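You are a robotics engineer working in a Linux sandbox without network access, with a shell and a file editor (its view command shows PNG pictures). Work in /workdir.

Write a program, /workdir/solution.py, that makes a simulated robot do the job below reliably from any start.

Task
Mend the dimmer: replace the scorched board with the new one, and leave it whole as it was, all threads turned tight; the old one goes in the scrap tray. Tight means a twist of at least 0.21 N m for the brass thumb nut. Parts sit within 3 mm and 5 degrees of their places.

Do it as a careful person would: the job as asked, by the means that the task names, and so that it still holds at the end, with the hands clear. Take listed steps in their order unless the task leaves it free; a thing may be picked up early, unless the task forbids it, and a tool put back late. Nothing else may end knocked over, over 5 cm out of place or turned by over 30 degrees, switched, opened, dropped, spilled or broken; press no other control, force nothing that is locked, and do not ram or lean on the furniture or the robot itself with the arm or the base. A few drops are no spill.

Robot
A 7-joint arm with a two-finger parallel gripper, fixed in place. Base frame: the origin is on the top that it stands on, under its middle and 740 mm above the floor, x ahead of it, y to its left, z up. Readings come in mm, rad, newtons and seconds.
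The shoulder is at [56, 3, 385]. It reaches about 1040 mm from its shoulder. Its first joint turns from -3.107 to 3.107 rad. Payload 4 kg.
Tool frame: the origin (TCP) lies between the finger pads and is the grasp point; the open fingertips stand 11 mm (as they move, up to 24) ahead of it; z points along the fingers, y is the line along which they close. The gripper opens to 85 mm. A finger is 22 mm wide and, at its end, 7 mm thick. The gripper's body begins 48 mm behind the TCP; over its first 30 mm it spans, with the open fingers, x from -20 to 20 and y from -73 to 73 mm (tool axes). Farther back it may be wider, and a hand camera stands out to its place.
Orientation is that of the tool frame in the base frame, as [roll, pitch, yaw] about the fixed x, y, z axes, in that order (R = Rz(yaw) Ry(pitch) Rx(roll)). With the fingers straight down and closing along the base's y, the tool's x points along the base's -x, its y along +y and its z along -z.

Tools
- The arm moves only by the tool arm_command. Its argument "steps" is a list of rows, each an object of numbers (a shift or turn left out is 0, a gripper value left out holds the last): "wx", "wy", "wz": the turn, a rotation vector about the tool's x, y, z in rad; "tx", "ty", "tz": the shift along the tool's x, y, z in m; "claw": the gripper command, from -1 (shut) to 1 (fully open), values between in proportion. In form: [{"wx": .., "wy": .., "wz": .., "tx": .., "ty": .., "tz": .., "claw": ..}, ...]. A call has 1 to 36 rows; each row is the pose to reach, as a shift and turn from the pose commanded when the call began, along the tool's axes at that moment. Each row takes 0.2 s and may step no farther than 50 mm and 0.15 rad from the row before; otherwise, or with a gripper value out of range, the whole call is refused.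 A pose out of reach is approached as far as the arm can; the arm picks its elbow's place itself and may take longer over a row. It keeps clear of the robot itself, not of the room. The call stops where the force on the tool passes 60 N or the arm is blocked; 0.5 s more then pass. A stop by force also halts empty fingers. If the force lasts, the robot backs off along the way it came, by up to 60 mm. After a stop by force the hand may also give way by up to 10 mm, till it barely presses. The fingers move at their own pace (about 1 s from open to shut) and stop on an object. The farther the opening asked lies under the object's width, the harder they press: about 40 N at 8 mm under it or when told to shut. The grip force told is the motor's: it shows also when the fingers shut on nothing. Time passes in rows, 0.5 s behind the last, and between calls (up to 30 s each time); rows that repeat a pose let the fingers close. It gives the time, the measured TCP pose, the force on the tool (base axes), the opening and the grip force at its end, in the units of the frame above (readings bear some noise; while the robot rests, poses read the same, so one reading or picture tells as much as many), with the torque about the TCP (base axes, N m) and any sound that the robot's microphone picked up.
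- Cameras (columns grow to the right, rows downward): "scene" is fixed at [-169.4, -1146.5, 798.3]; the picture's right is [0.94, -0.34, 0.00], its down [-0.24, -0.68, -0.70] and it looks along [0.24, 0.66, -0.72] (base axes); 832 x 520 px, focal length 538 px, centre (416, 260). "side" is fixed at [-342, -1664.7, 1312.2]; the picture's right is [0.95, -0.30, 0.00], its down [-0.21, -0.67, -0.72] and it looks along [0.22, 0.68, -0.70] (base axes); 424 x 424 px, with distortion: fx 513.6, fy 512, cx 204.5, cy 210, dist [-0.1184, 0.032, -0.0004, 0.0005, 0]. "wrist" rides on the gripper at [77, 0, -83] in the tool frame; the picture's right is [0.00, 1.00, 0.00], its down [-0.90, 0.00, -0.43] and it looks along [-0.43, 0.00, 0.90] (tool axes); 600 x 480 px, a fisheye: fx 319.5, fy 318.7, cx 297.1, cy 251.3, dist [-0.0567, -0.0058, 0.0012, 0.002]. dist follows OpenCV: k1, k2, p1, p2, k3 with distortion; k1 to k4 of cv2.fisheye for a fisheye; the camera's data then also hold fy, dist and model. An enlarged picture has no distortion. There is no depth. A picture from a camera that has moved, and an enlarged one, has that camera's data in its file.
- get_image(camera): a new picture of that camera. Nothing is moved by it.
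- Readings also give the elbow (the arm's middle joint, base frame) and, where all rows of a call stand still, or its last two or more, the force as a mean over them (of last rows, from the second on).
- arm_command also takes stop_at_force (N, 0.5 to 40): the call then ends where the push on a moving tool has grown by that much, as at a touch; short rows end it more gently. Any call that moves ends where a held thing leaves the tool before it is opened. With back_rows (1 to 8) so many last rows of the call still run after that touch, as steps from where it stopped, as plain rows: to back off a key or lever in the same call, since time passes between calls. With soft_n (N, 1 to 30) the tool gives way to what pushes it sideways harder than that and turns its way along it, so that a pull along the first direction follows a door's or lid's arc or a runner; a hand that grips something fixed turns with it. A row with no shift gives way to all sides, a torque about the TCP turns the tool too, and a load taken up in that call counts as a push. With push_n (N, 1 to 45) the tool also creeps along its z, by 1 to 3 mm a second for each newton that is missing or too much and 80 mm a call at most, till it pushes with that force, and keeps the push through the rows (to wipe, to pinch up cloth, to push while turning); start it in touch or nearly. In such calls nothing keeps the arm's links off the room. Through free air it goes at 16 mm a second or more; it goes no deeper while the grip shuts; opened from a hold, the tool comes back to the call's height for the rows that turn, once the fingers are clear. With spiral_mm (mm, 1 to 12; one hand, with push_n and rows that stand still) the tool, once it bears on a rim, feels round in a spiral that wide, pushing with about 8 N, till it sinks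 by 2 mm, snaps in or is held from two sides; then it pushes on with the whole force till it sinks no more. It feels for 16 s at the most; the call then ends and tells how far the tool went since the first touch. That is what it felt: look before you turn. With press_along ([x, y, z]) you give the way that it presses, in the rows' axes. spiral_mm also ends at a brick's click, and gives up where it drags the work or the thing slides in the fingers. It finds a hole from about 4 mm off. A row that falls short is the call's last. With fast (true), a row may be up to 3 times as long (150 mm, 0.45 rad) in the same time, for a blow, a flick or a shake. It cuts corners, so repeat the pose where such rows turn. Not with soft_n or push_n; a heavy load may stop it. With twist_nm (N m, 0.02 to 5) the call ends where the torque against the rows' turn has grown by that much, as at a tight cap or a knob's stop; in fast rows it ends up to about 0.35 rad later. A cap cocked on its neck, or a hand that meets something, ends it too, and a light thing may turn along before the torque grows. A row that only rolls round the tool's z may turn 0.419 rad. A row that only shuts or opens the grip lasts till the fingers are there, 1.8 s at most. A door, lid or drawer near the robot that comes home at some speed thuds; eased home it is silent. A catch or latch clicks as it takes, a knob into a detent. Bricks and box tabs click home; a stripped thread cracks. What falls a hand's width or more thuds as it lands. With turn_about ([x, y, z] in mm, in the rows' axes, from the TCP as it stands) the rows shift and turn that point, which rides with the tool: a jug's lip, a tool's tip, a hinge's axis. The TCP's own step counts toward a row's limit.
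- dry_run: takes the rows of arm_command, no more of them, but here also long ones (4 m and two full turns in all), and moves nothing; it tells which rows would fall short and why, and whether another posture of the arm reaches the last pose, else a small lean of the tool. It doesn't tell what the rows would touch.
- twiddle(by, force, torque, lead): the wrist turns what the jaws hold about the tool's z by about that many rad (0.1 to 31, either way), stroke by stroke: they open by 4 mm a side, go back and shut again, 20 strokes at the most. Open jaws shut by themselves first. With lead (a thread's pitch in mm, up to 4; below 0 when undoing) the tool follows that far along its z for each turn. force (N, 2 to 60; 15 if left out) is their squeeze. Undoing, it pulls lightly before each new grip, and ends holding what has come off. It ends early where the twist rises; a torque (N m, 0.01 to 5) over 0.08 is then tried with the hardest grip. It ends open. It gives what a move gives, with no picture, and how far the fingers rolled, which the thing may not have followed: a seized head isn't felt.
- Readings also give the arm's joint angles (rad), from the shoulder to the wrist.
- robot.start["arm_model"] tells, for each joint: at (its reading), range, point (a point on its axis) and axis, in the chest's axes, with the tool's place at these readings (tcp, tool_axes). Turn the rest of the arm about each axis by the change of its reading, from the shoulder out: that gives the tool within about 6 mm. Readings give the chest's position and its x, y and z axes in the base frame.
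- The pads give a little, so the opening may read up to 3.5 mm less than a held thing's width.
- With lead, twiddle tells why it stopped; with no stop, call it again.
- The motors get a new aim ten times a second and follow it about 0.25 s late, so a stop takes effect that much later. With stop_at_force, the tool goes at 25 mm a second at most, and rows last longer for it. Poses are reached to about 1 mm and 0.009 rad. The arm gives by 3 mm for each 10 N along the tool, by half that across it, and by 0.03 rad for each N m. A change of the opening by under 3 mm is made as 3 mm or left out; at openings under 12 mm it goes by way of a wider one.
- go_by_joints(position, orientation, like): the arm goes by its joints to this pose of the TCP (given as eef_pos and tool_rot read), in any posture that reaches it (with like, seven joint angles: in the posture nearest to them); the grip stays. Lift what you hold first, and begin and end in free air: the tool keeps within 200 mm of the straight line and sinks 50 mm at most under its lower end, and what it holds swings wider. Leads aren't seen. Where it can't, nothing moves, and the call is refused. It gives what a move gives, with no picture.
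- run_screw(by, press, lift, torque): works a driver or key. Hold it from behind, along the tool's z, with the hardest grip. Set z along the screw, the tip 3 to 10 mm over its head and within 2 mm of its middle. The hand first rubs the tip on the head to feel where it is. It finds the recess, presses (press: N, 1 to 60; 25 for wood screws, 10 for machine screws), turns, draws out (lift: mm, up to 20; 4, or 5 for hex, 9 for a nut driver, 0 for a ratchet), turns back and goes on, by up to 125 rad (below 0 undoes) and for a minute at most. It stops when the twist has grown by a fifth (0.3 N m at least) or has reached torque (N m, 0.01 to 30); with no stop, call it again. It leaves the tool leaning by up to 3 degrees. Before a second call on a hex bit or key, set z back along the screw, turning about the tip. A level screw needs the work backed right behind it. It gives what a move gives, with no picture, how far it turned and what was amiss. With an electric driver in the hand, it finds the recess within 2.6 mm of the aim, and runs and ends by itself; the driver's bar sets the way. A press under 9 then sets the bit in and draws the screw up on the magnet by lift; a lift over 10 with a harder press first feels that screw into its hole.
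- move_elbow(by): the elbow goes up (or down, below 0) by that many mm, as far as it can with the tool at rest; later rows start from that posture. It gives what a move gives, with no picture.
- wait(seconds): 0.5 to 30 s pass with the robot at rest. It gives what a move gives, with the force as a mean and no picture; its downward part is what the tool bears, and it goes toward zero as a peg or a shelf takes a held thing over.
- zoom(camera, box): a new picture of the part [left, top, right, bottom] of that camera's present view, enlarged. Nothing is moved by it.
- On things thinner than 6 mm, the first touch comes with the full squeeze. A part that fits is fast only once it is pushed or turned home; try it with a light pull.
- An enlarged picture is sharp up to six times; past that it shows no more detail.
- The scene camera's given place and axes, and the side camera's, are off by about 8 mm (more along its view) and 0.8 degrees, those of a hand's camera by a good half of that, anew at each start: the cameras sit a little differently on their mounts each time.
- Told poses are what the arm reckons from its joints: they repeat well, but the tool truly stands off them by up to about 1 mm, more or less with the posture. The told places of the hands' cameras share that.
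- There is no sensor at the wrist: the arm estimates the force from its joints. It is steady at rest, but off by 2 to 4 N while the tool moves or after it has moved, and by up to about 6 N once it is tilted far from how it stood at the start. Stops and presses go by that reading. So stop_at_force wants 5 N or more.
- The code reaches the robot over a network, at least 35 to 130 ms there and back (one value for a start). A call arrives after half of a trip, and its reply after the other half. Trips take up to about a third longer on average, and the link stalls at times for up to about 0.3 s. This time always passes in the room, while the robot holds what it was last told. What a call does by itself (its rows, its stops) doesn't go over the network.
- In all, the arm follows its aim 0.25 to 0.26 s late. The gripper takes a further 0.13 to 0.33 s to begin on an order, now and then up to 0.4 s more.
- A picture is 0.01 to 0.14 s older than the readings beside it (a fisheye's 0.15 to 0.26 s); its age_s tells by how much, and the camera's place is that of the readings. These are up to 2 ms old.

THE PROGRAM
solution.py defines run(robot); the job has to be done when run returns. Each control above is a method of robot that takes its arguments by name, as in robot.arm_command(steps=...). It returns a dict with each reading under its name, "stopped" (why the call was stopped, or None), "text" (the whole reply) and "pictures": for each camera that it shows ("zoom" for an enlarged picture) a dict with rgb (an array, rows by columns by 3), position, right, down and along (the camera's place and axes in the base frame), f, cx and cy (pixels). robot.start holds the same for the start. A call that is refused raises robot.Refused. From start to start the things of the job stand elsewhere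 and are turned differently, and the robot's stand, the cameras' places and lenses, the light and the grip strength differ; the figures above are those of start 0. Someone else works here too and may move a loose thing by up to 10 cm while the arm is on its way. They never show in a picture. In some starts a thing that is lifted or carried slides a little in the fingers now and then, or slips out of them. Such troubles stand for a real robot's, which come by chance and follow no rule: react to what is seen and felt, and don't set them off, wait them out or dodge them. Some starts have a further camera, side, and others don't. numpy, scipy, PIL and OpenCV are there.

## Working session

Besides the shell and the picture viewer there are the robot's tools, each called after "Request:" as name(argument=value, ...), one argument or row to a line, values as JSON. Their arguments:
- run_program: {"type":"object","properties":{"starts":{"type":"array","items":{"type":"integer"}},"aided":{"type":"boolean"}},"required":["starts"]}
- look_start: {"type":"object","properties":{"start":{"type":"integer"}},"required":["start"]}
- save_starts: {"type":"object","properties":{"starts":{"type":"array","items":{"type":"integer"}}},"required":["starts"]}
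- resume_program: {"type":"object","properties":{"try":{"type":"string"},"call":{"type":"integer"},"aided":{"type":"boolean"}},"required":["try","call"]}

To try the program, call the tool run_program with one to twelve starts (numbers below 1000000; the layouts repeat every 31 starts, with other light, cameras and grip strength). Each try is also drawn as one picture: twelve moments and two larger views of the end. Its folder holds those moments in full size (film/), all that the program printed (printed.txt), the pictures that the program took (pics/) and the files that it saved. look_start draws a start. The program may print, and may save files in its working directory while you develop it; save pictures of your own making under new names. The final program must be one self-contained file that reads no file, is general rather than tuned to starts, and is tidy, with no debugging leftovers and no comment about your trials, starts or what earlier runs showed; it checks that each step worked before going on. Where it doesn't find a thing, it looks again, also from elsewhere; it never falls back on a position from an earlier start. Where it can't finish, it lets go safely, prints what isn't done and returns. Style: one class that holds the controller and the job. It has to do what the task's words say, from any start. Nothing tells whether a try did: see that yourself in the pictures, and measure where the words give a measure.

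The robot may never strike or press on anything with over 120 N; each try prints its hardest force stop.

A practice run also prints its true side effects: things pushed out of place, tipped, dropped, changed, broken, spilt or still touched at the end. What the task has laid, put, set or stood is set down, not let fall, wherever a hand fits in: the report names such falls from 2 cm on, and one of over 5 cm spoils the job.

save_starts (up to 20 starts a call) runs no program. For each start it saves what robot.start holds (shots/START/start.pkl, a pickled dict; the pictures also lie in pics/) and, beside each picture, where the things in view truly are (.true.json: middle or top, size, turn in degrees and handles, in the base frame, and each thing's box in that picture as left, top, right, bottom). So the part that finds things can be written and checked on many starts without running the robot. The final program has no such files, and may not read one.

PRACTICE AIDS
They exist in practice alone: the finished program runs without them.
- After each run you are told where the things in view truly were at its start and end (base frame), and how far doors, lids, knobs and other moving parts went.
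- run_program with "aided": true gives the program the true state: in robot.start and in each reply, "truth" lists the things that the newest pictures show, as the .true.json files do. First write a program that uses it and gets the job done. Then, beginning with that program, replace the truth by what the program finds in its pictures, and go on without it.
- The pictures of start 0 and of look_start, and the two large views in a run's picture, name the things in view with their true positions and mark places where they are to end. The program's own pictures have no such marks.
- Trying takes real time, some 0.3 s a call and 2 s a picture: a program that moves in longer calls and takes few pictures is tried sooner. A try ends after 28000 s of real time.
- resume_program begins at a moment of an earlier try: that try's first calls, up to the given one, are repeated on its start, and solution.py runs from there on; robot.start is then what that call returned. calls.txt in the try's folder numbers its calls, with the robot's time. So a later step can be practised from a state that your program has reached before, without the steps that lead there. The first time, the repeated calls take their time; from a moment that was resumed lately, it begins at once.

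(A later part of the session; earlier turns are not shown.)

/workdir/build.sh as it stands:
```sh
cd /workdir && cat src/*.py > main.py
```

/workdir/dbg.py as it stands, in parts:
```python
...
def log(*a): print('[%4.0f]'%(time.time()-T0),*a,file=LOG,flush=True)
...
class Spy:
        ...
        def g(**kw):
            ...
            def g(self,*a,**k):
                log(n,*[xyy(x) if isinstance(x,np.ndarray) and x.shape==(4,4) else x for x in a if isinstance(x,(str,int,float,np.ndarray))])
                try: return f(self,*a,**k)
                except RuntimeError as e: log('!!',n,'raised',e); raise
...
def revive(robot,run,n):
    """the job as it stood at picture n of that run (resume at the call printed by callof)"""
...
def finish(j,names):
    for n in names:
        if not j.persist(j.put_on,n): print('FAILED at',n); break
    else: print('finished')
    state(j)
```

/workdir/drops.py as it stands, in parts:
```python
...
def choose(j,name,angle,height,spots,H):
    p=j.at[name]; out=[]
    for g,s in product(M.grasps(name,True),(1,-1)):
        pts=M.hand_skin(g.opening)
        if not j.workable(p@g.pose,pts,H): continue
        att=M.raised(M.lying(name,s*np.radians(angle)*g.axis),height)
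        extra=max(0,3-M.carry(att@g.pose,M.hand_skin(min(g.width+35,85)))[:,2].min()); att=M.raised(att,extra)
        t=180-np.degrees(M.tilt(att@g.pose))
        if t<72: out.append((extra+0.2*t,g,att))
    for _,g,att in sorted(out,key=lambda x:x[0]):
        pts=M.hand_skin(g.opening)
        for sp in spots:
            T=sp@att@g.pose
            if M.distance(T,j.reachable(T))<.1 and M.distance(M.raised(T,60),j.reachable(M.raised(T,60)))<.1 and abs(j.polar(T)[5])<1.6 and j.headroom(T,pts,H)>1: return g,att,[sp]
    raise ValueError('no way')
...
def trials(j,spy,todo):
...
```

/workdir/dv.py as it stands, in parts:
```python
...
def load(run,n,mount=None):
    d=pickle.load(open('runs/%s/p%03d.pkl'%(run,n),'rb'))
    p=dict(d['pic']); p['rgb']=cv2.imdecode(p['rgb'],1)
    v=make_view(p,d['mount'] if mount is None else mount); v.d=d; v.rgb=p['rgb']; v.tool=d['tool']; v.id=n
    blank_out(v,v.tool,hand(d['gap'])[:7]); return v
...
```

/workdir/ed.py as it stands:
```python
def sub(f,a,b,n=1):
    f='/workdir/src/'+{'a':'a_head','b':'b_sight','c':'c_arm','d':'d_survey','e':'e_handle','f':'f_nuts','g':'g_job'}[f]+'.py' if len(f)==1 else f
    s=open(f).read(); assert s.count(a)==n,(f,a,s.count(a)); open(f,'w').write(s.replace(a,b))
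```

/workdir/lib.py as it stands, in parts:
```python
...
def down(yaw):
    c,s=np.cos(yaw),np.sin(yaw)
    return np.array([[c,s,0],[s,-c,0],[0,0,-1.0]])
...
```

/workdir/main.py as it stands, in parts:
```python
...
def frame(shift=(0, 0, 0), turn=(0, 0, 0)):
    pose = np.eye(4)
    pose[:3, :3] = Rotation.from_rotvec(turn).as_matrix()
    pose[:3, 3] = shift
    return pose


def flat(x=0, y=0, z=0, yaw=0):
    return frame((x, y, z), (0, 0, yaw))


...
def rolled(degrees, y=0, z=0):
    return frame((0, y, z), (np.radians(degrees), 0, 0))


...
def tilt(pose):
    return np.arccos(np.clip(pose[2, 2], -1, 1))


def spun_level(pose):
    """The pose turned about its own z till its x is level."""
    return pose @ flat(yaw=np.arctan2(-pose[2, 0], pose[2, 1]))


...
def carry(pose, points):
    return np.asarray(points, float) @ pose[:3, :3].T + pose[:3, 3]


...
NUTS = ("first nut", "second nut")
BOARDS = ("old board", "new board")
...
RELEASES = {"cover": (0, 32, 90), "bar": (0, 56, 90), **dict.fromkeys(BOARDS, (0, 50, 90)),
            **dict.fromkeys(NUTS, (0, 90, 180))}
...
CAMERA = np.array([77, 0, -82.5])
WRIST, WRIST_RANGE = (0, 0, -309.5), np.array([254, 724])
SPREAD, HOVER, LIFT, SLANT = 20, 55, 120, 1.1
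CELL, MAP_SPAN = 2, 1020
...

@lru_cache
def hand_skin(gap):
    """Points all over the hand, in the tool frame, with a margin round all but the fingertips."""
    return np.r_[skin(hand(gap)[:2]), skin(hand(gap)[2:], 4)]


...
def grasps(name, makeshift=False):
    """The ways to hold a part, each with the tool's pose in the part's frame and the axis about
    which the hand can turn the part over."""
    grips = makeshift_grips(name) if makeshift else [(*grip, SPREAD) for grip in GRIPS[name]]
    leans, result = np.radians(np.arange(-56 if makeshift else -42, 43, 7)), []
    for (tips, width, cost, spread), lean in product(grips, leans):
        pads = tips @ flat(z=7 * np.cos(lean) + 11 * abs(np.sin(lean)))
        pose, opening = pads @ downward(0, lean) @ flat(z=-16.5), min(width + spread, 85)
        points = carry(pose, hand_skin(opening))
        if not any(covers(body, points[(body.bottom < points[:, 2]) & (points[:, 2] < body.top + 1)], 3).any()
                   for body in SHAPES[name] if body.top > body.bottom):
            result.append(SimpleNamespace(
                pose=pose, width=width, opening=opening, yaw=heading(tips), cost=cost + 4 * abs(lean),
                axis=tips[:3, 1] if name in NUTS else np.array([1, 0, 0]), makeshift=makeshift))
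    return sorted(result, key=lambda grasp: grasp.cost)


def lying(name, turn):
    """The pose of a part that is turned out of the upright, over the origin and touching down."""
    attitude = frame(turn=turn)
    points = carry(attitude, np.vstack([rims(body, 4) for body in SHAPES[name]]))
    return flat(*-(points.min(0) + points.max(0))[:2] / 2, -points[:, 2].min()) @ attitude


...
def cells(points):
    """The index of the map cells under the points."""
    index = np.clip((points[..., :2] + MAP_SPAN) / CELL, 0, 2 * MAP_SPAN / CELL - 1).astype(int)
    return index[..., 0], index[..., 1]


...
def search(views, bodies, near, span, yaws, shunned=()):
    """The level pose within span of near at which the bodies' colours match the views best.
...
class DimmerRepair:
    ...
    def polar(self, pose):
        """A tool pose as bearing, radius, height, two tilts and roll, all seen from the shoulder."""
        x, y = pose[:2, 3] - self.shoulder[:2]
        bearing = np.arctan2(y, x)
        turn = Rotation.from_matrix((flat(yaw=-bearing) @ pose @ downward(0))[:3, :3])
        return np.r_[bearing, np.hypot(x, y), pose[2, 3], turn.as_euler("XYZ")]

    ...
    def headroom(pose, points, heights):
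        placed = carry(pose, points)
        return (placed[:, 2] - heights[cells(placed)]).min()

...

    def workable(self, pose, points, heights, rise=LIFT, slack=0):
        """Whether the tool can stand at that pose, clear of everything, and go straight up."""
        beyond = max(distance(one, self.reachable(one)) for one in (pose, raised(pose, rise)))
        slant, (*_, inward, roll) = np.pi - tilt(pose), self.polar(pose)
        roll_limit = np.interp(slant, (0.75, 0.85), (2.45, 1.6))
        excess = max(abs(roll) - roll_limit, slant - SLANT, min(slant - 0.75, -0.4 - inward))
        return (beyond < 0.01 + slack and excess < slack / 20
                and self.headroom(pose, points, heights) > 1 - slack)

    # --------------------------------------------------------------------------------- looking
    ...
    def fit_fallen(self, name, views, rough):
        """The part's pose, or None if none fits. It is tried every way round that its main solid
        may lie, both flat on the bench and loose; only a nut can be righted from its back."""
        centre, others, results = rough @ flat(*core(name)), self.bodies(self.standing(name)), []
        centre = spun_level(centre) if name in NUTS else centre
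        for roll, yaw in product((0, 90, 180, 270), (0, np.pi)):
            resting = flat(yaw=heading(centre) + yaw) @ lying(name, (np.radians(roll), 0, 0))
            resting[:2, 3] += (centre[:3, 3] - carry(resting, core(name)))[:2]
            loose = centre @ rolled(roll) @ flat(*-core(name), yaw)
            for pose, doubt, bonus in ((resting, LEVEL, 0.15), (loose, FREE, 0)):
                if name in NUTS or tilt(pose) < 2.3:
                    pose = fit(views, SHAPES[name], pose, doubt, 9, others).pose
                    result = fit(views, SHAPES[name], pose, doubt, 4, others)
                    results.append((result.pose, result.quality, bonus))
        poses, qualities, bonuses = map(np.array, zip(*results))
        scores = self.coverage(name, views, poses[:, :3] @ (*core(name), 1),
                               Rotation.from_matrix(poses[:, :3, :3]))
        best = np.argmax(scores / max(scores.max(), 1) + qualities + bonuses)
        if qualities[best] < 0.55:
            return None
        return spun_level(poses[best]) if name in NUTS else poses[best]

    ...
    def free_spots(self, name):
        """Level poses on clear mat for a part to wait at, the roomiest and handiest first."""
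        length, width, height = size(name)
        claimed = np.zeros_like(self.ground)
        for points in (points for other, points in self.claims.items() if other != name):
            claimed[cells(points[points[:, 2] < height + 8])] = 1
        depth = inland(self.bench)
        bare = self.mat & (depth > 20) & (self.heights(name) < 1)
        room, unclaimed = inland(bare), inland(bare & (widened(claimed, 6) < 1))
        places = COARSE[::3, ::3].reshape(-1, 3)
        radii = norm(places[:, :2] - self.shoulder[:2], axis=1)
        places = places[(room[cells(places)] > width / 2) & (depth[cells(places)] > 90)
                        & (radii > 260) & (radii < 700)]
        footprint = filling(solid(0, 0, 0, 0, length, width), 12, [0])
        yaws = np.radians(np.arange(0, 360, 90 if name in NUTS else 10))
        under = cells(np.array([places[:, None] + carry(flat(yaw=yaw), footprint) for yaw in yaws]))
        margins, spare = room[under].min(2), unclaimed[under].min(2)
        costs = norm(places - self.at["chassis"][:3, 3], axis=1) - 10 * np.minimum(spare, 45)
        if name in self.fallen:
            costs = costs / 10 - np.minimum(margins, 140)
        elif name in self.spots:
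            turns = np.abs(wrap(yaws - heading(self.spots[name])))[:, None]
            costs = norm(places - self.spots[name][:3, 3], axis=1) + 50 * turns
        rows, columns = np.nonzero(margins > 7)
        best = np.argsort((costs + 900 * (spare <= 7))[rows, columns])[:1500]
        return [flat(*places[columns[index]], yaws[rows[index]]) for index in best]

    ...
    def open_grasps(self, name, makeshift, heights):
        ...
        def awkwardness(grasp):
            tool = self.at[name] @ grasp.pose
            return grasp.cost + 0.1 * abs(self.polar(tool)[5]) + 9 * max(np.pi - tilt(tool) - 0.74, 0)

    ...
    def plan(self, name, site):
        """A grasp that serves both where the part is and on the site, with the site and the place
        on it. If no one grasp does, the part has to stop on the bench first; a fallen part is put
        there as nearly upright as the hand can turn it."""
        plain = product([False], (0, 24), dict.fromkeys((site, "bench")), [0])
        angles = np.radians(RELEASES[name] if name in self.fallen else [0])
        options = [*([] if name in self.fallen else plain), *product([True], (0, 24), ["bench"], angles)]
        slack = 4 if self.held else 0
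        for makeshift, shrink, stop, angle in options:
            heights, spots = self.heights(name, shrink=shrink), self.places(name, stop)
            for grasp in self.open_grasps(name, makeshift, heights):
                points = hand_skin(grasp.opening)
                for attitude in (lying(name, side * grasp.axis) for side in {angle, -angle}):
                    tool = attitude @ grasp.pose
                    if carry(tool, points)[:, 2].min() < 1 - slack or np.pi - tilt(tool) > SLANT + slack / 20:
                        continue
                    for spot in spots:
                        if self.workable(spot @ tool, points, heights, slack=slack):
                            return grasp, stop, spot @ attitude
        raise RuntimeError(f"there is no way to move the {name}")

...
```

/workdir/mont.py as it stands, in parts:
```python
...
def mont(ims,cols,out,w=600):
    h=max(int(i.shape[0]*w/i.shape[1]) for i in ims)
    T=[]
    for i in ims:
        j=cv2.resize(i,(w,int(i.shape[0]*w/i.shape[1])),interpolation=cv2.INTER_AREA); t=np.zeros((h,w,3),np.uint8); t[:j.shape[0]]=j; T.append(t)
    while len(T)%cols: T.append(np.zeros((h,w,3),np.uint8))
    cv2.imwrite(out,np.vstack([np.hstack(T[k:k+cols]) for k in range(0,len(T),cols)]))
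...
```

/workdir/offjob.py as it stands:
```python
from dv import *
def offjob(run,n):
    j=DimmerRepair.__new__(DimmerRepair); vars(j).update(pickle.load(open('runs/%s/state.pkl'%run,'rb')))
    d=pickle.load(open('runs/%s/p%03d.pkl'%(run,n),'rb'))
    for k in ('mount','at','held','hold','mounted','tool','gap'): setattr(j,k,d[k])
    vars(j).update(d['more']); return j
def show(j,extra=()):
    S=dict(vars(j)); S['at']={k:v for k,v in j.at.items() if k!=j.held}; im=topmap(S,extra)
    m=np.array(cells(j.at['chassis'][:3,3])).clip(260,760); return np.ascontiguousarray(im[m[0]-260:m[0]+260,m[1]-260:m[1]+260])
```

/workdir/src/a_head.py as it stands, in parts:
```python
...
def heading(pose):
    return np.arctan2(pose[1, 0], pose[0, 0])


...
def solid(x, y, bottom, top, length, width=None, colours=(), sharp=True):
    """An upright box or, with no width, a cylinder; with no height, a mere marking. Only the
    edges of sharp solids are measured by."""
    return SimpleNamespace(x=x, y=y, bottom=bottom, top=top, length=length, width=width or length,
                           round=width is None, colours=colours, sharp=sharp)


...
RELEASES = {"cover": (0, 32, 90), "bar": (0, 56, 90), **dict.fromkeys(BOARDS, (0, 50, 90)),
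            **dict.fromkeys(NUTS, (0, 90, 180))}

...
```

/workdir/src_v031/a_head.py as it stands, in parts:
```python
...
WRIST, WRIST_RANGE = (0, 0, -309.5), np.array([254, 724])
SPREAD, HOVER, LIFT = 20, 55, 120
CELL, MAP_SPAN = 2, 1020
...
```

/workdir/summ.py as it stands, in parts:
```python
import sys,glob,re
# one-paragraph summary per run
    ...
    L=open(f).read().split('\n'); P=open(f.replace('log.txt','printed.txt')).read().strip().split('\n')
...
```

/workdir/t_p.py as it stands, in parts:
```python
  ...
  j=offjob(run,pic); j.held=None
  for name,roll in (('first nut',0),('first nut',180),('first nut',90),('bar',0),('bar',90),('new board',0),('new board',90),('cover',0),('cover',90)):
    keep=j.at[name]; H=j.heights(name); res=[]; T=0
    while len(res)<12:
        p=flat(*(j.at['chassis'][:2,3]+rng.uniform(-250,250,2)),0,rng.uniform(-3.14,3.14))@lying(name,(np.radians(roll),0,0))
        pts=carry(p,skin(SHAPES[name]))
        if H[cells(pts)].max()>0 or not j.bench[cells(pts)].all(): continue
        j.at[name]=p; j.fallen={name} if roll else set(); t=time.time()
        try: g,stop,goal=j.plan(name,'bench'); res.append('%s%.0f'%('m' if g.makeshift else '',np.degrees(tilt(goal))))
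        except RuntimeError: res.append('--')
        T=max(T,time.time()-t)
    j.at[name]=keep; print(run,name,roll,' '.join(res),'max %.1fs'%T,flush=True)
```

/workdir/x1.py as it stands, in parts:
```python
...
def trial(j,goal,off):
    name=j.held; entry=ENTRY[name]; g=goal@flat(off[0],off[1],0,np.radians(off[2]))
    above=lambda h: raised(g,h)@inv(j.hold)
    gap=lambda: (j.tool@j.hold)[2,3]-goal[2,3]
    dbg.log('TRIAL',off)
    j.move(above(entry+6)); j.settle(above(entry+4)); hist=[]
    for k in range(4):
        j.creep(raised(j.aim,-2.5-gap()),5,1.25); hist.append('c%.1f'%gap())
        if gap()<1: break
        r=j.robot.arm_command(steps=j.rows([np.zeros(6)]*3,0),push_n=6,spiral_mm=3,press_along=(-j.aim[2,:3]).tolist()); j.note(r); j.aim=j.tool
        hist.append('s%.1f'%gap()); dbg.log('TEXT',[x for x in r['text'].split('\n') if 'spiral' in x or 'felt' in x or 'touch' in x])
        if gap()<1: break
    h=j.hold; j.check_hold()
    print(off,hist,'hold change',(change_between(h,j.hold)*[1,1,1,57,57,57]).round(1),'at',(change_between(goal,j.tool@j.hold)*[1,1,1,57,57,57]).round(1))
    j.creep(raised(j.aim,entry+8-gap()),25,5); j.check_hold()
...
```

```bash
cd /workdir && python - <<'E'
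from ed import sub
sub('c','''        slant, (*_, inward, roll) = np.pi - tilt(pose), self.polar(pose)
        roll_limit = np.interp(slant, (0.75, 0.85), (2.45, 1.6))
        excess = max(abs(roll) - roll_limit, slant - SLANT, min(slant - 0.75, -0.4 - inward))
        return (beyond < 0.01 + slack and excess < slack / 20
                and self.headroom(pose, points, heights) > 1 - slack)
''','''        return (beyond < 0.01 + slack and self.strain(pose) < slack / 20
                and self.headroom(pose, points, heights) > 1 - slack)
''')
sub('c','''    def workable(''','''    def strain(self, pose):
        """By how much a tool pose asks too much of the wrist's joints. Where the tool slants far,
        they are reckoned for the plain posture, with the elbow up."""
        excess = abs(self.polar(pose)[5]) - 2.45
        if slant(pose) < 0.75:
            return excess
        wrist = carry(pose, WRIST) - self.shoulder
        bend = (norm(wrist) ** 2 + FOREARM ** 2 - UPPER_ARM ** 2) / (2 * FOREARM * norm(wrist))
        pitch = np.arccos(wrist[2] / norm(wrist)) + np.arccos(np.clip(bend, -1, 1))
        forearm = flat(yaw=np.arctan2(wrist[1], wrist[0])) @ frame(turn=(0, pitch, 0))
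        angles = Rotation.from_matrix((inv(forearm) @ pose @ flat(yaw=np.pi))[:3, :3]).as_euler("ZYZ")
        return max(excess, *np.abs(angles - (0, 1.2, 0)) - (1.8, 0.7, 2.6))

    def workable(''')
sub('a','''def spun_level''','''def slant(tool):
    return np.pi - tilt(tool)


def spun_level''')
sub('a','SPREAD, HOVER, LIFT, SLANT = 20, 55, 120, 1.1','SPREAD, HOVER, LIFT = 20, 55, 120')
sub('a','WRIST, WRIST_RANGE = (0, 0, -309.5), np.array([254, 724])','UPPER_ARM, FOREARM, WRIST, WRIST_RANGE = 421, 314, (0, 0, -309.5), np.array([254, 724])')
sub('e','9 * max(np.pi - tilt(tool) - 0.74, 0)','9 * max(slant(tool) - 0.74, 0)')
sub('e','''                for attitude in (lying(name, side * grasp.axis) for side in {angle, -angle}):
                    tool = attitude @ grasp.pose
                    if carry(tool, points)[:, 2].min() < 1 - slack or np.pi - tilt(tool) > SLANT + slack / 20:
                        continue
''','''                for roll in {angle, -angle}:
                    attitude = lying(name, roll) @ flat(yaw=grasp.spin * makeshift)
                    tool = attitude @ grasp.pose
                    if carry(tool, points)[:, 2].min() < 1 - slack:
                        continue
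''')
sub('a','''axis=tips[:3, 1] if name in NUTS else np.array([1, 0, 0]), makeshift=makeshift))''','''spin=np.arctan2(-tips[1, 1], tips[0, 1]) * (name in NUTS), makeshift=makeshift))''')
sub('a','''each with the tool's pose in the part's frame and the axis about
    which the hand can turn the part over."""''','''each with the tool's pose in the part's frame and, for a nut, the
    spin that brings the line of the fingers onto its x axis."""''')
sub('a','''def lying(name, turn):
    """The pose of a part that is turned out of the upright, over the origin and touching down."""
    attitude = frame(turn=turn)
''','''@lru_cache
def lying(name, degrees):
    """The pose of a part that is rolled out of the upright, over the origin and touching down."""
    attitude = rolled(degrees)
''')
sub('d','lying(name, (np.radians(roll), 0, 0))','lying(name, roll)')
sub('e','angles = np.radians(RELEASES[name] if name in self.fallen else [0])','angles = RELEASES[name] if name in self.fallen else [0]')
sub('e','''            costs = costs / 10 - np.minimum(margins, 140)
''','''            bearings = np.arctan2(*(places - self.shoulder).T[1::-1])
            costs = costs / 10 - np.minimum(margins, 140) + 300 * np.sin(yaws[:, None] - bearings) ** 2
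''')
sub('e','yaws = np.radians(np.arange(0, 360, 90 if name in NUTS else 10))','yaws = np.radians(np.arange(0, 360, 90 if name in set(NUTS) - self.fallen else 10))')
for f in ('t_p.py','drops.py'):
    s=open(f).read()
    s=s.replace("lying(name,(np.radians(roll),0,0))","lying(name,roll)").replace("M.lying(name,s*np.radians(angle)*g.axis)","M.lying(name,s*angle)@M.flat(yaw=g.spin)")
    open(f,'w').write(s)
s=open('t_p.py').read()
s=s.replace("""        try: g,stop,goal=j.plan(name,'bench'); res.append('%s%.0f'%('m' if g.makeshift else '',np.degrees(tilt(goal))))
        except RuntimeError: res.append('--')
""","""        r=[]
        for k in range(4):
            try: g,stop,goal=j.plan(name,'bench'); r.append('%s%.0f'%('m' if g.makeshift else '',np.degrees(tilt(goal))))
            except RuntimeError: r.append('--'); break
            if tilt(goal)<1.4: break
            j.at[name]=goal
        res.append('>'.join(r))
""").replace("H[cells(pts)].max()>0 or","H[cells(pts)].max()>0 or not 280<norm(p[:2,3]-j.shoulder[:2])<720 or").replace("len(res)<12","len(res)<8").replace("(('first nut',0),('first nut',180),('first nut',90),('bar',0),('bar',90),('new board',0),('new board',90),('cover',0),('cover',90))","(('first nut',180),('first nut',90),('bar',90),('new board',90),('cover',90))")
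open('t_p.py','w').write(s)
E
sh build.sh; python - <<'E'
from offjob import *
j=offjob('033_start26',30)
# check the wrist-angle model against logged joints
import re
src=open('main.py').read()
for run in ('034_start26',):
  import glob
  for n in range(1,60,3):
    try: d=pickle.load(open('runs/%s/p%03d.pkl'%(run,n),'rb'))
    except: break
    pose=d['tool']; wrist = carry(pose, WRIST) - j.shoulder
    bend = (norm(wrist) ** 2 + FOREARM ** 2 - UPPER_ARM ** 2) / (2 * FOREARM * norm(wrist))
    pitch = np.arccos(wrist[2] / norm(wrist)) + np.arccos(np.clip(bend, -1, 1))
    forearm = flat(yaw=np.arctan2(wrist[1], wrist[0])) @ frame(turn=(0, pitch, 0))
    L=[l for l in open('runs/%s/log.txt'%run) if re.search(r' #(\d+) ',l) and int(re.search(r' #(\d+) ',l).group(1))<=d['call']]
    print(Rotation.from_matrix((inv(forearm) @ pose @ flat(yaw=np.pi))[:3, :3]).as_euler("ZYZ"),re.search(r'q \[.*?\]',L[-1]).group(0))
E
timeout 500 python t_p.py
```

```text
[-0.    0.53 -1.33] q [ 0.25  0.27 -0.68  2.4   0.32  0.56  0.98]
[0.   0.81 0.23] q [ 0.11  0.26  0.3   2.08 -0.11  0.81 -0.1 ]
[-0.22  0.82  2.39] q [ 0.31  0.24  0.46  2.23  0.09  0.81 -2.22]
[1.49 0.75 2.68] q [-1.62  1.25 -0.68  2.41 -0.85  0.08  2.95]
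[0.15 1.13 0.08] q [ 0.68  1.01 -0.07  1.74 -0.1   1.12 -0.14]
[-0.    0.94 -0.07] q [-0.01  1.04  0.14  1.17 -0.15  0.94  0.17]
[ 0.    1.41 -2.12] q [-0.16  0.75 -0.52  1.02  0.35  1.45  1.9 ]
[-0.    1.38 -1.65] q [-0.27  0.87 -0.41  0.92  0.31  1.4   1.49]
[-0.89  1.5   0.77] q [ 0.57  1.32  0.42  0.96  0.52  1.35 -0.61]
[ 0.    1.42 -2.2 ] q [-0.25  0.7  -0.44  1.06  0.28  1.44  2.02]
[ 0.    1.48 -1.5 ] q [-0.05  0.78 -0.32  0.9   0.22  1.49  1.38]
[-0.    1.06 -0.06] q [-0.07  0.97  0.02  1.12 -0.02  1.06  0.07]
[-0.01  0.4  -0.17] q [ 0.45  0.79 -0.1   1.96  0.18  0.41  0.01]
[ 0.    0.78 -0.25] q [-0.01  0.27  0.11  2.09 -0.04  0.78  0.3 ]
[-0.    0.79  0.25] q [-0.17  0.28  0.02  2.08 -0.01  0.79 -0.23]
[-0.01  0.47  0.36] q [-0.25  0.41 -0.1   2.27  0.1   0.47 -0.45]
[-0.01  0.46  0.36] q [-0.24  0.41 -0.09  2.27  0.09  0.46 -0.43]
bench [387. 207.   0.  80.] [42.99 -0.   27.67] 44 True 6.999996556124756 1.0713396072387695
cover 26 122
bar 26 750
new board 104 348
first nut 156 840
031_start26 first nut 180 m180>m90>m90>m90 m90>m90>m90>m90 m180>m90>m90>m90 m180>m90>m90>m90 m180>m90>m90>m90 m180>m90>m90>m90 m90>m90>m90>m90 m90>m90>m90>m90 max 12.6s
031_start26 first nut 90 m90>m90>m90>m90 m90>m0 m90>m0 m90>m0 -- m90>m0 -- -- max 3.4s
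031_start26 bar 90 m56 m56 m56 m56 m56 m56 m56 m56 max 1.0s
031_start26 new board 90 m0 m50 m50 m50 m50 m50 m50 m0 max 0.5s
031_start26 cover 90 m32 m32 m32 m32 m32 m32 m32 m32 max 0.3s
031_start8 first nut 180 m180>m180>m180>m180 m90>m90>m90>m90 m90>m90>m90>m90 m90>m90>m90>m90 m180>m180>m180>m180 m90>m90>m90>m90 m90>m90>m90>m90 m90>m90>m90>m90 max 59.3s
031_start8 first nut 90 -- m90>m90>m90>m90 m90>m90>m90>m90 m90>m90>m90>m90 m90>m90>m90>m90 m90>m90>m90>m90 -- m90>m90>m90>m90 max 4.7s
031_start8 bar 90 m56 m56 m56 m56 m56 m56 m56 m56 max 1.5s
031_start8 new board 90 m50 -- m50 m0 m50 m50 m50 m50 max 3.5s
031_start8 cover 90 -- m32 m32 m32 m32 m32 m32 -- max 1.2s
031_start19 first nut 180 m180>m90>m90>m90 m180>m90>m90>m90 m90>m90>m90>m90 m90>m90>m90>m90 m180>m90>m90>m0 m90>m90>m90>m90 m180>m90>m90>m90 m90>m90>m90>m90 max 6.5s
031_start19 first nut 90 m90>m90>m90>m90 -- m90>m0 m90>m90>m90>m90 m90>m0 -- m0 m90>m90>m90>m90 max 6.6s
031_start19 bar 90 m56 m56 m56 m56 m56 m56 m56 m56 max 1.2s
031_start19 new board 90 m50 m50 m50 -- m50 m0 m50 m50 max 2.4s
031_start19 cover 90 m32 m32 m32 m32 m32 m32 m32 m32 max 0.3s
```

```bash
cd /workdir && python - <<'E'
from ed import sub
sub('a','dict.fromkeys(NUTS, (0, 90, 180))','dict.fromkeys(NUTS, (0, 28, 104, 180))')
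sub('e','''        plain = product([False], (0, 24), dict.fromkeys((site, "bench")), [0])
        angles = RELEASES[name] if name in self.fallen else [0]
        options = [*([] if name in self.fallen else plain), *product([True], (0, 24), ["bench"], angles)]
        slack = 4 if self.held else 0
        for makeshift, shrink, stop, angle in options:
''','''        options = product([True], RELEASES[name] if name in self.fallen else [0], (0, 24), ["bench"])
        if name not in self.fallen:
            options = [*product([False], [0], (0, 24), dict.fromkeys((site, "bench"))), *options]
        slack = 4 if self.held else 0
        for makeshift, angle, shrink, stop in options:
''')
s=open('t_p.py').read()
s=s.replace("            j.at[name]=goal\n","            j.at[name]=goal if abs(tilt(goal)-1.815)>.01 else flat(*goal[:2,3],0,heading(spun_level(goal)))@lying(name,90)\n").replace("(('first nut',180),('first nut',90),('bar',90),('new board',90),('cover',90))","(('first nut',180),('first nut',90))")
open('t_p.py','w').write(s)
E
sh build.sh; timeout 560 python t_p.py | tail -6
```

```text
031_start26 first nut 180 m104>m28 m104>m104>m28 m180>m104>m104>m28 m104>m104>m28 m104>m104>m28 m104>m104>m28 m104>m104>m28 m104>m104>m28 max 17.8s
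031_start26 first nut 90 m104>m28 m28 m28 m28 -- m104>m0 -- -- max 5.4s
031_start8 first nut 180 m180>m104>m28 m104>m28 m180>m104>m28 m104>m28 m104>m28 -- m104>m28 m180>m104>m28 max 29.0s
031_start8 first nut 90 m104>m28 m28 -- -- m28 m28 m28 -- max 7.8s
031_start19 first nut 180 m104>m28 m104>m28 m104>m28 m104>m28 m104>m28 m104>m28 m104>m28 m104>m28 max 4.9s
031_start19 first nut 90 m0 -- m28 m104>m28 m28 m104>m28 -- m28 max 5.2s
```

```bash
cd /workdir && cat > solution.py <<'E'
import sys; sys.path.insert(0,'/workdir')
import dbg, main as M, pickle, numpy as np, drops
CASES=[('031_start28',97,['second nut']),('030_start24',83,['bar','cover',*M.NUTS]),('029_start17',85,['cover',*M.NUTS])]
def run(robot):
    p=np.array(robot.wait(seconds=0.5)['eef_pos'])
    r,n,names=min(CASES,key=lambda c:np.abs(pickle.load(open('/workdir/runs/%s/p%03d.pkl'%c[:2],'rb'))['tool'][:3,3]-p).sum())
    j=dbg.revive(robot,r,n); j.fallen={names[0]}; drops.trials(j,j.robot,[])
    dbg.finish(j,names)
E
python -c "import solution"
```

```text
(no output)
```

Request:
resume_program(
  try="031_start28",
  call=494,
  aided=true,
)

```text
start 28: the program ran to its end; ended at 1237 s after 156 calls; force stops 0; side effects: none; picture: runs/035_start28/film.png
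truly, at the start (base frame, mm): dimmer chassis middle [33.0, 614.0, 57.0], turned -82.0 degrees; new board middle [211.0, 539.0, 24.0], turned -82.0 degrees; vented cover middle [33.0, 614.0, 72.0], turned -82.0 degrees; brass thumb nut middle [19.0, 707.0, 103.0], turned -82.0 degrees; brass thumb nut middle [46.0, 521.0, 103.0], turned -82.0 degrees; scrap top [213.0, 282.0, 4.0], turned 109.0 degrees; leaflet middle [459.0, 339.0, 133.0], turned -88.0 degrees; scrap tray middle [213.0, 282.0, 13.0], turned 109.0 degrees; masking tape middle [456.0, 55.0, 13.0], turned -90.0 degrees
truly, at the end (base frame, mm): dimmer chassis middle [33.0, 614.0, 57.0], turned -82.0 degrees; new board middle [33.0, 615.0, 54.0], turned -82.0 degrees; vented cover middle [33.0, 615.0, 72.0], turned -82.0 degrees; brass thumb nut middle [19.0, 707.0, 103.0], turned -22.0 degrees; brass thumb nut middle [46.0, 521.0, 103.0], turned -163.0 degrees; scorched board middle [212.0, 284.0, 28.0], turned -71.0 degrees; scrap top [213.0, 282.0, 4.0], turned 109.0 degrees; scrap tray middle [213.0, 282.0, 13.0], turned 109.0 degrees
finished
```

Request:
resume_program(
  try="030_start24",
  call=392,
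  aided=true,
)

```text
start 24: the program ran to its end; ended at 1230 s after 290 calls; force stops 0; side effects: none; picture: runs/036_start24/film.png
truly, at the start (base frame, mm): dimmer chassis middle [486.0, 172.0, 57.0], turned -15.0 degrees; new board middle [184.0, 152.0, 24.0], turned 20.0 degrees; vented cover middle [486.0, 172.0, 72.0], turned -15.0 degrees; brass thumb nut middle [395.0, 196.0, 103.0], turned -15.0 degrees; brass thumb nut middle [576.0, 147.0, 103.0], turned -15.0 degrees; scrap top [760.0, 221.0, 4.0], turned -18.0 degrees; parts bin middle [35.0, 456.0, 63.0], turned 3.0 degrees; leaflet middle [579.0, 448.0, 133.0], turned -9.0 degrees
truly, at the end (base frame, mm): dimmer chassis middle [485.0, 171.0, 57.0], turned -15.0 degrees; new board middle [485.0, 171.0, 54.0], turned -15.0 degrees; vented cover middle [485.0, 171.0, 72.0], turned -15.0 degrees; brass thumb nut middle [395.0, 195.0, 103.0], turned -17.0 degrees; brass thumb nut middle [576.0, 146.0, 103.0], turned 69.0 degrees; scorched board middle [760.0, 219.0, 28.0], turned -18.0 degrees; scrap top [760.0, 221.0, 4.0], turned -18.0 degrees; scrap tray middle [760.0, 221.0, 13.0], turned -18.0 degrees; leaflet middle [579.0, 448.0, 133.0], turned -9.0 degrees
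finished
```

Request:
resume_program(
  try="029_start17",
  call=388,
  aided=true,
)

```text
start 17: the program ran to its end; ended at 1179 s after 265 calls; force stops 0; side effects: none; picture: runs/037_start17/film.png
truly, at the start (base frame, mm): dimmer chassis middle [430.0, -3.0, 57.0], turned 0.0 degrees; new board middle [350.0, 125.0, 24.0], turned 161.0 degrees; vented cover middle [430.0, -3.0, 72.0], turned 0.0 degrees; brass thumb nut middle [336.0, -4.0, 103.0], turned 0.0 degrees; brass thumb nut middle [524.0, -2.0, 103.0], turned 0.0 degrees; scrap top [820.0, 86.0, 4.0], turned -35.0 degrees; leaflet middle [452.0, 319.0, 133.0], turned -8.0 degrees
truly, at the end (base frame, mm): dimmer chassis middle [430.0, -2.0, 57.0], turned 0.0 degrees; new board middle [430.0, -2.0, 54.0], turned 0.0 degrees; vented cover middle [430.0, -2.0, 72.0], turned 180.0 degrees; brass thumb nut middle [336.0, -3.0, 103.0], turned 58.0 degrees; brass thumb nut middle [524.0, -2.0, 103.0], turned 57.0 degrees; scorched board middle [820.0, 85.0, 28.0], turned -35.0 degrees; scrap top [820.0, 86.0, 4.0], turned -35.0 degrees; leaflet middle [452.0, 319.0, 133.0], turned -8.0 degrees; scrap tray middle [820.0, 86.0, 13.0], turned -35.0 degrees
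Trouble: the hand was stopped at the first nut (stopped in row 4: the held thing left the tool; the commanded pose is now the measured one).
finished
```

```bash
cd /workdir && for r in 035_start28 036_start24 037_start17; do echo $r; grep -E 'FOUND|lowered|!!|leant|thud|REFUS' runs/$r/log.txt | cut -c1-220; done; python summ.py '03[5-7]_*' | cut -c1-300
```

```text
035_start28
[ 637] FOUND second nut [168.79 644.62   7.99] yaw -147 tilt 180 | truth ([170.0, 644.0, 8.0], 90.0, 180)
[ 667]   #43 arm_com 8 {'stop_at_force': 5} t 999.3 [266.0, 471.3, 25.2] F [0.1, -1.7, 0.1] gap 30.0 34.8 q [ 1.85  1.67  0.86  0.8  -0.08  1.53 -2.19] ['the wrist leant on something, up to 12 N', "stopped in row 8: the 
[ 667] lowered second nut 0 True gap -0.0 [272.54 464.42  17.75  50.  ]
[ 668]   #44 arm_com 1  t 1000.5 [266.0, 471.3, 25.1] F [0.2, -1.6, 0.6] gap 49.7 0.1 q [ 1.85  1.67  0.86  0.8  -0.08  1.53 -2.19] ['the wrist leant on something, up to 5 N']
[ 711] FOUND second nut [258.93 472.7    8.  ] yaw 87 tilt 0 | truth ([260.0, 472.0, 8.0], -178.0, 0)
[ 745] lowered second nut 10 True gap -0.9 [ 45.67 522.2  103.   128.32]
036_start24
[ 433] FOUND bar [298.38 318.75  11.98] yaw -179 tilt 90 | truth ([299.0, 319.0, 12.0], 1.0, 90)
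[ 461] lowered bar 0 True gap -1.6 [333.    31.89   9.95 180.  ]
[ 511] FOUND bar [336.62  39.     5.91] yaw -179 tilt 0 | truth ([337.0, 39.0, 6.0], 0.0, 0)
[ 554] lowered bar 34 True gap 0.1 [485.17 171.65  79.   -14.99]
[ 595] lowered cover 20 True gap 0.1 [485.25 171.45  24.   -15.02]
[ 625] lowered first nut 10 True gap -0.9 [394.54 195.78 103.   -45.  ]
[ 737] lowered second nut 10 True gap -0.8 [575.59 147.03 103.    45.  ]
037_start17
[ 408] FOUND cover [585.67  -0.74  56.41] yaw -88 tilt 67 | truth ([587.0, -1.0, 58.0], 92.0, 67)
[ 435] lowered cover 0 True gap 2.8 [711.   -62.19  22.79   0.  ]
[ 487] FOUND cover [709.87 -49.06  47.47] yaw 1 tilt 0 | truth ([712.0, -50.0, 48.0], -179.0, 0)
[ 517] lowered cover 20 True gap 0.2 [428.53  -2.51  24.     0.49]
[ 552] lowered first nut 10 True gap -0.6 [334.5   -3.62 103.     0.51]
[ 619] !! tighten raised the hand was stopped at the first nut (stopped in row 4: the held thing left the tool; the commanded pose is now the measured one)
[ 619] !! put_on raised the hand was stopped at the first nut (stopped in row 4: the held thing left the tool; the commanded pose is now the measured one)
[ 684] lowered second nut 10 True gap -0.6 [522.24  -1.99 103.     0.51]
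035_start28 FAILED finished | nut:-0.9
036_start24 FAILED finished | bar*:0.1 cov:0.1 nut:-0.9 nut:-0.8
037_start17 FAILED finished | cov:0.2 nut:-0.6 [the hand was stopped at the first nut (stopped in row 4: the @155] nut:-0.6
```

View /workdir/runs/037_start17/film.png

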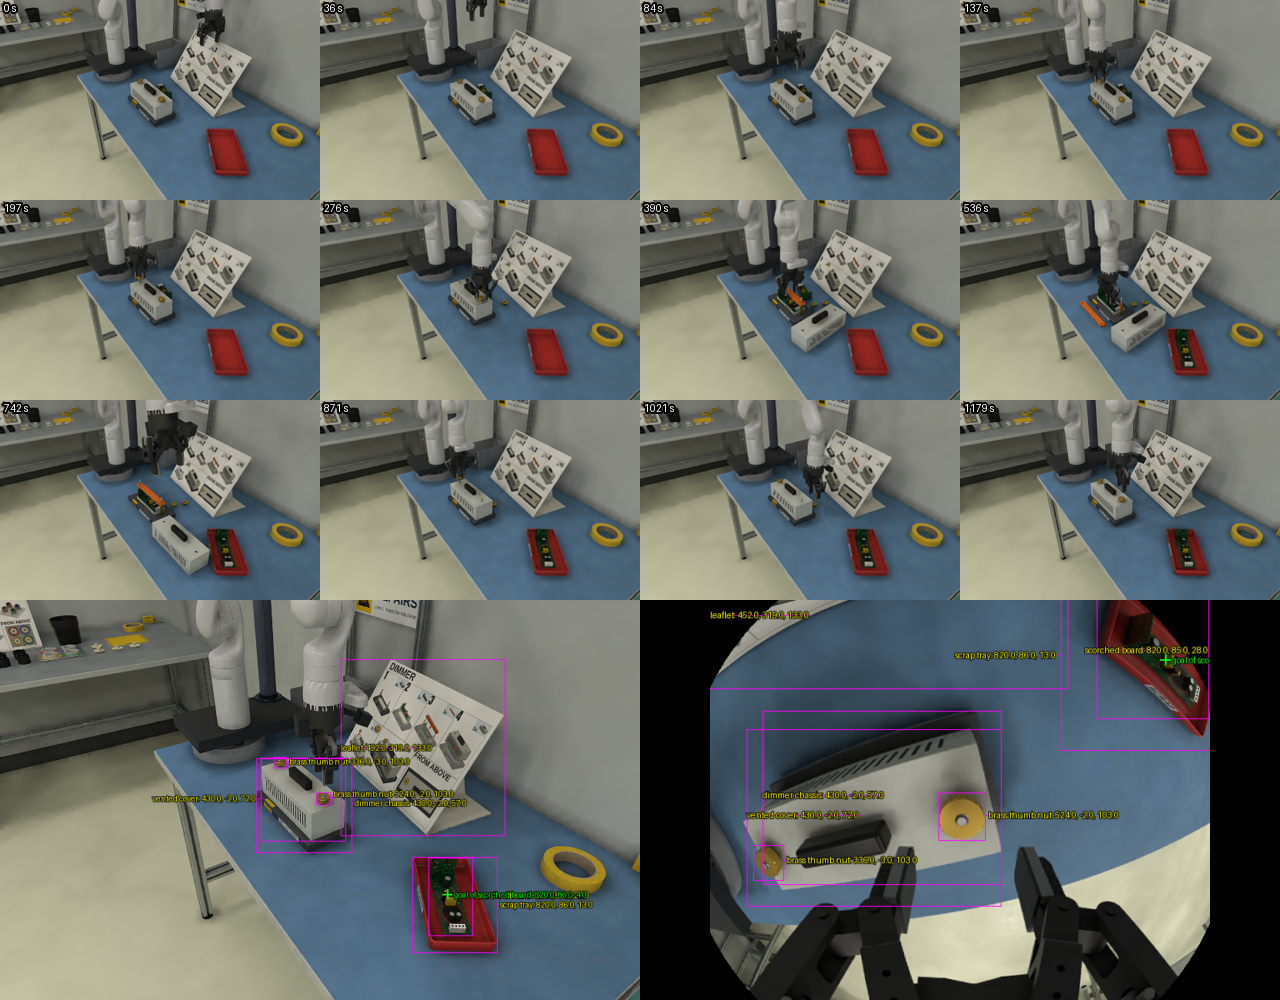

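```bash
cd /workdir && ls runs/035_start28/film/; sed -n '/FOUND second nut .168/,/#47/p' runs/035_start28/log.txt | grep -v miss | cut -c1-210; python - <<'E'
from offjob import *
import re
run='035_start28'
for n in range(7,11):
    d=pickle.load(open('runs/%s/p%03d.pkl'%(run,n),'rb')); print(n,d['call'],d['held'],np.degrees(slant(d['tool'])),d['tool'][:3,3],carry(d['tool'],WRIST))
j=offjob(run,9); w=carry(j.tool,WRIST)
im=show(j,[w,j.tool[:3,3]]); a=cv2.imread(sorted(glob.glob('runs/%s/film/*'%run))[3]); mont([im,a],2,'v/a.png',700)
E
```

```text
00_0s.png
01_37s.png
02_77s.png
03_143s.png
04_211s.png
05_295s.png
06_414s.png
07_567s.png
08_738s.png
09_923s.png
10_1083s.png
11_1237s.png
[ 637] FOUND second nut [168.79 644.62   7.99] yaw -147 tilt 180 | truth ([170.0, 644.0, 8.0], 90.0, 180)
[ 641] pick second nut
[ 644]   #20 arm_com 1  t 968.4 [144.9, 647.4, 162.1] F [-0.5, -1.0, 0.1] gap 49.7 0.1 q [ 1.35  1.07 -0.23  0.91  0.21  1.19  1.46] 
[ 645]   #21 arm_com 10  t 971.1 [167.4, 646.9, 82.6] F [-0.3, -1.7, -0.3] gap 49.7 0.1 q [1.48 1.36 0.01 0.49 0.14 1.49 0.64] 
[ 647]  fit p007 nut  q 0.89 n 97 [ 168.64  644.9    15.99 -147.17] change [-0.03  0.32  0.   -0.    0.   -0.08]
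[ 648]   #24 arm_com 1  t 973.4 [166.9, 647.2, 55.1] F [0.0, -0.4, 0.1] gap 49.7 0.1 q [1.48 1.41 0.01 0.48 0.14 1.45 0.63] 
[ 648]   #25 arm_com 1  t 974.1 [167.8, 648.3, 56.7] F [-1.2, -0.6, 0.0] gap 49.7 0.2 q [1.48 1.41 0.   0.47 0.15 1.45 0.64] 
[ 648]   #26 arm_com 1  t 974.9 [167.7, 648.1, 55.2] F [-1.1, -1.2, 0.5] gap 49.7 0.0 q [1.48 1.41 0.   0.47 0.15 1.45 0.64] 
[ 649]   #27 arm_com 1  t 975.7 [166.3, 648.3, 55.8] F [-1.6, -1.2, 0.6] gap 49.7 0.1 q [1.48 1.41 0.01 0.47 0.14 1.46 0.64] 
[ 649]   #28 arm_com 6 {'stop_at_force': 10} t 977.5 [167.0, 648.4, 28.0] F [-2.0, -1.5, 0.1] gap 49.7 0.1 q [1.48 1.46 0.01 0.45 0.14 1.43 0.63] 
[ 650]   #29 arm_com 1  t 978.3 [167.0, 648.4, 28.1] F [-2.1, -1.6, 0.1] gap 49.7 0.2 q [1.48 1.46 0.01 0.45 0.14 1.43 0.63] 
[ 650]   #30 arm_com 1  t 979.0 [167.0, 648.3, 28.3] F [-0.7, -1.0, 0.9] gap 49.7 0.1 q [1.48 1.45 0.01 0.47 0.15 1.41 0.63] 
[ 651]   #31 arm_com 1  t 980.6 [167.2, 648.1, 27.5] F [-1.5, -1.9, 0.6] gap 30.0 35.7 q [1.48 1.45 0.01 0.47 0.15 1.42 0.63] 
[ 653]  fit p008 nut HELD q 0.87 n 72 [ 168.94  645.71   16.01 -147.14] change [-0.5   0.52 -0.02  0.47  0.14 -0.  ]
[ 653]  fit p008 nut HELD q 0.87 n 72 [ 168.94  645.71   16.01 -147.14] change [-0.5   0.52 -0.03  0.48  0.14 -0.  ]
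[ 653] set_down chassis
[ 657]   #34 arm_com 20  t 987.5 [244.4, 509.2, 93.0] F [-0.9, -0.7, 0.2] gap 30.0 34.8 q [ 1.83  1.38  0.68  0.96  0.04  1.41 -1.44] 
[ 658]   #35 arm_com 7  t 989.5 [266.1, 470.0, 79.3] F [-0.4, -0.8, 1.0] gap 30.0 34.2 q [ 1.88  1.56  0.89  0.91 -0.06  1.52 -2.13] 
[ 660]  fit p009 nut HELD q 0.86 n 74 [272.66 463.88  72.2   50.01] change [-0.52 -0.02  0.47  0.95 -0.02 -0.  ]
[ 660]  fit p009 nut HELD q 0.86 n 74 [272.66 463.88  72.2   50.01] change [-0.52 -0.02  0.47  0.94 -0.02 -0.  ]
[ 662]   #38 arm_com 11 {'stop_at_force': 9} t 993.6 [266.4, 470.8, 29.1] F [-1.4, -1.9, 2.0] gap 30.0 35.2 q [ 1.85  1.66  0.87  0.81 -0.07  1.53 -2.19] 
[ 663]   #39 arm_com 1  t 994.4 [265.8, 471.2, 28.9] F [-1.0, -1.4, 1.5] gap 30.0 34.8 q [ 1.86  1.66  0.86  0.81 -0.07  1.53 -2.19] 
[ 663]   #40 arm_com 1  t 995.2 [265.9, 471.3, 28.8] F [0.5, -1.3, 0.0] gap 30.0 34.8 q [ 1.85  1.66  0.86  0.79 -0.07  1.54 -2.19] 
[ 664]   #41 arm_com 1  t 995.9 [265.6, 471.3, 30.0] F [0.4, -2.6, -0.4] gap 30.0 35.2 q [ 1.85  1.66  0.86  0.81 -0.08  1.53 -2.19] 
[ 664]   #42 arm_com 1  t 996.8 [265.5, 470.8, 28.9] F [-0.7, -1.4, 0.3] gap 30.0 35.2 q [ 1.86  1.66  0.86  0.81 -0.07  1.53 -2.19] 
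[ 667]   #43 arm_com 8 {'stop_at_force': 5} t 999.3 [266.0, 471.3, 25.2] F [0.1, -1.7, 0.1] gap 30.0 34.8 q [ 1.85  1.67  0.86  0.8  -0.08  1.53 -2.19] ['the wrist leant on something, up to 12 N', "stopped in r
[ 667] lowered second nut 0 True gap -0.0 [272.54 464.42  17.75  50.  ]
[ 668]   #44 arm_com 1  t 1000.5 [266.0, 471.3, 25.1] F [0.2, -1.6, 0.6] gap 49.7 0.1 q [ 1.85  1.67  0.86  0.8  -0.08  1.53 -2.19] ['the wrist leant on something, up to 5 N']
[ 668]   #45 arm_com 2  t 1001.5 [265.1, 470.4, 79.8] F [-1.3, -1.0, -0.5] gap 49.9 0.1 q [ 1.89  1.56  0.87  0.91 -0.04  1.52 -2.14] 
[ 668] locate second nut
[ 668] locate_fallen second nut
[ 669]   #46 move_el 0 {'by': 120} t 1003.4 [265.4, 470.7, 79.9] F [-0.9, -1.0, -0.2] gap 49.7 0.1 q [ 1.72  1.46  0.36  0.89  0.43  1.57 -2.4 ] ['out of reach, approached as far as the arm can: row 1']
[ 670]   #47 arm_com 16  t 1007.3 [277.6, 452.1, 177.7] F [0.2, -0.3, -0.2] gap 49.9 0.1 q [ 1.11  0.67 -0.16  1.77  0.45  0.64 -1.29] 
7 23 None 13.85509381778978 [166.47 646.98  82.54] [127.1  709.77 383.03]
8 33 second nut 13.77410238900982 [166.62 648.34  27.21] [126.23 709.97 327.8 ]
9 37 second nut 62.22030356224317 [265.03 470.92  78.92] [ 54.77 646.33 223.17]
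10 49 None 11.732038159306326 [276.7  452.48 177.27] [216.66 433.62 480.3 ]
```

View /workdir/v/a.png

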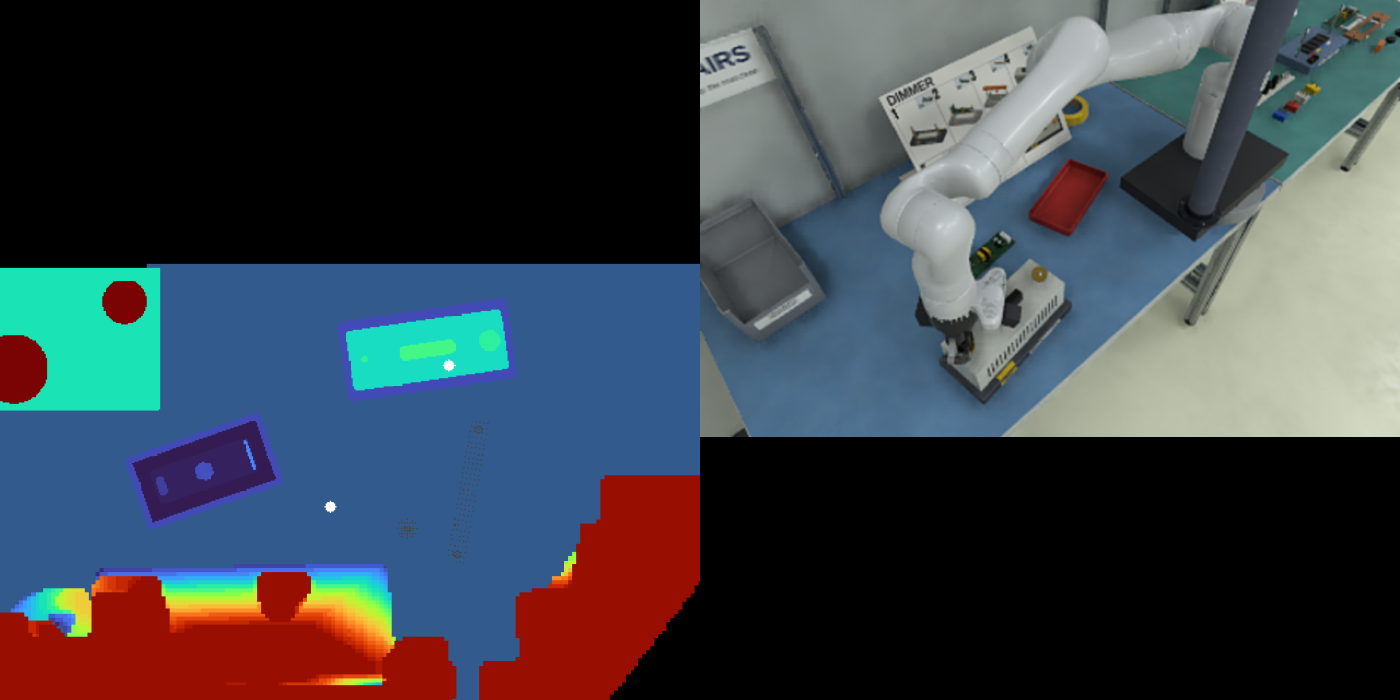

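```bash
cd /workdir && grep -l 'leant' runs/0[23]*/log.txt; cat offplan.py | head -40; python - <<'E'
from ed import sub
sub('a','''            solid(56, 0, -162, -140, 44, 94)]''','''            solid(56, 0, -162, -140, 44, 94), solid(0, 0, -360, -265, 140)]''')
sub('d','''        return spun_level(poses[best]) if name in NUTS else poses[best]
''','''        if name not in BOARDS and poses[best][:3, 0] @ self.at[name][:3, 0] < 0:
            poses[best] = poses[best] @ flat(yaw=np.pi)
        return spun_level(poses[best]) if name in NUTS else poses[best]
''')
sub('d','''may lie, both flat on the bench and loose; only a nut can be righted from its back."""''','''may lie, both flat on the bench and loose; only a nut can be righted from its back. A part
        whose ends look alike is taken to point as it last did."""''')
E
sh build.sh
```

```text
runs/033_start26/log.txt
runs/035_start28/log.txt
from dv import *
import time
def job(r):
    s=int(r.split('start')[1])
    class R: start=pickle.load(open('shots/%d/start.pkl'%(s%31),'rb'))
    j=DimmerRepair(R); S=pickle.load(open('runs/%s/state.pkl'%r,'rb')); 
    for k in('at','ground','mat','bench','mounted'): setattr(j,k,S[k])
    return j
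if __name__=='__main__':
  ims=[]
  for r in sys.argv[1:]:
    j=job(r); p=j.plan; out=[]; tools=[]
    def plan(n,site):
        try: g,stop,goal=p(n,site)
        except RuntimeError: out.append(n+' NONE'); raise
        out.append('%s:%s l%.0f y%.0f'%(n[:5],stop[:2],np.degrees(np.arccos(-g.pose[2,2])),np.degrees(g.yaw))); return g,stop,goal
    j.plan=plan; t=time.time(); j.reserve()
    j.straddle=lambda *a:0
    for n in NUTS:
        try: g,st=j.take_stance(n,1); out.append('l%.0f s%.1f'%(np.degrees(np.arccos(-g.pose[2,2])),st))
        except RuntimeError: out.append('NO STANCE')
    print(r[-7:],*out,'%.0fs'%(time.time()-t),sep=' | ')
    S=dict(vars(j)); S['at']=dict(j.at); im=topmap(S)
    for n,P in j.spots.items():
        q=np.stack(cells(carry(P,corners(n))[[0,2,6,4]])[::-1],-1); cv2.polylines(im,[q.astype(np.int32)],True,(0,255,255),2)
    for n,P in j.claims.items(): im[cells(P[P[:,2]<100])]=255
    m=np.argwhere(S['bench']).mean(0).astype(int); m=np.clip((m+510)//2,330,690); m=np.array(cells(j.at['chassis'][:3,3])).clip(260,760); im=np.ascontiguousarray(im[m[0]-260:m[0]+260,m[1]-260:m[1]+260]); cv2.putText(im,r.split('start')[1],(10,40),0,1.4,(255,255,255),2); ims.append(im)
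  mont(ims,4,'v/a.png',440)
```

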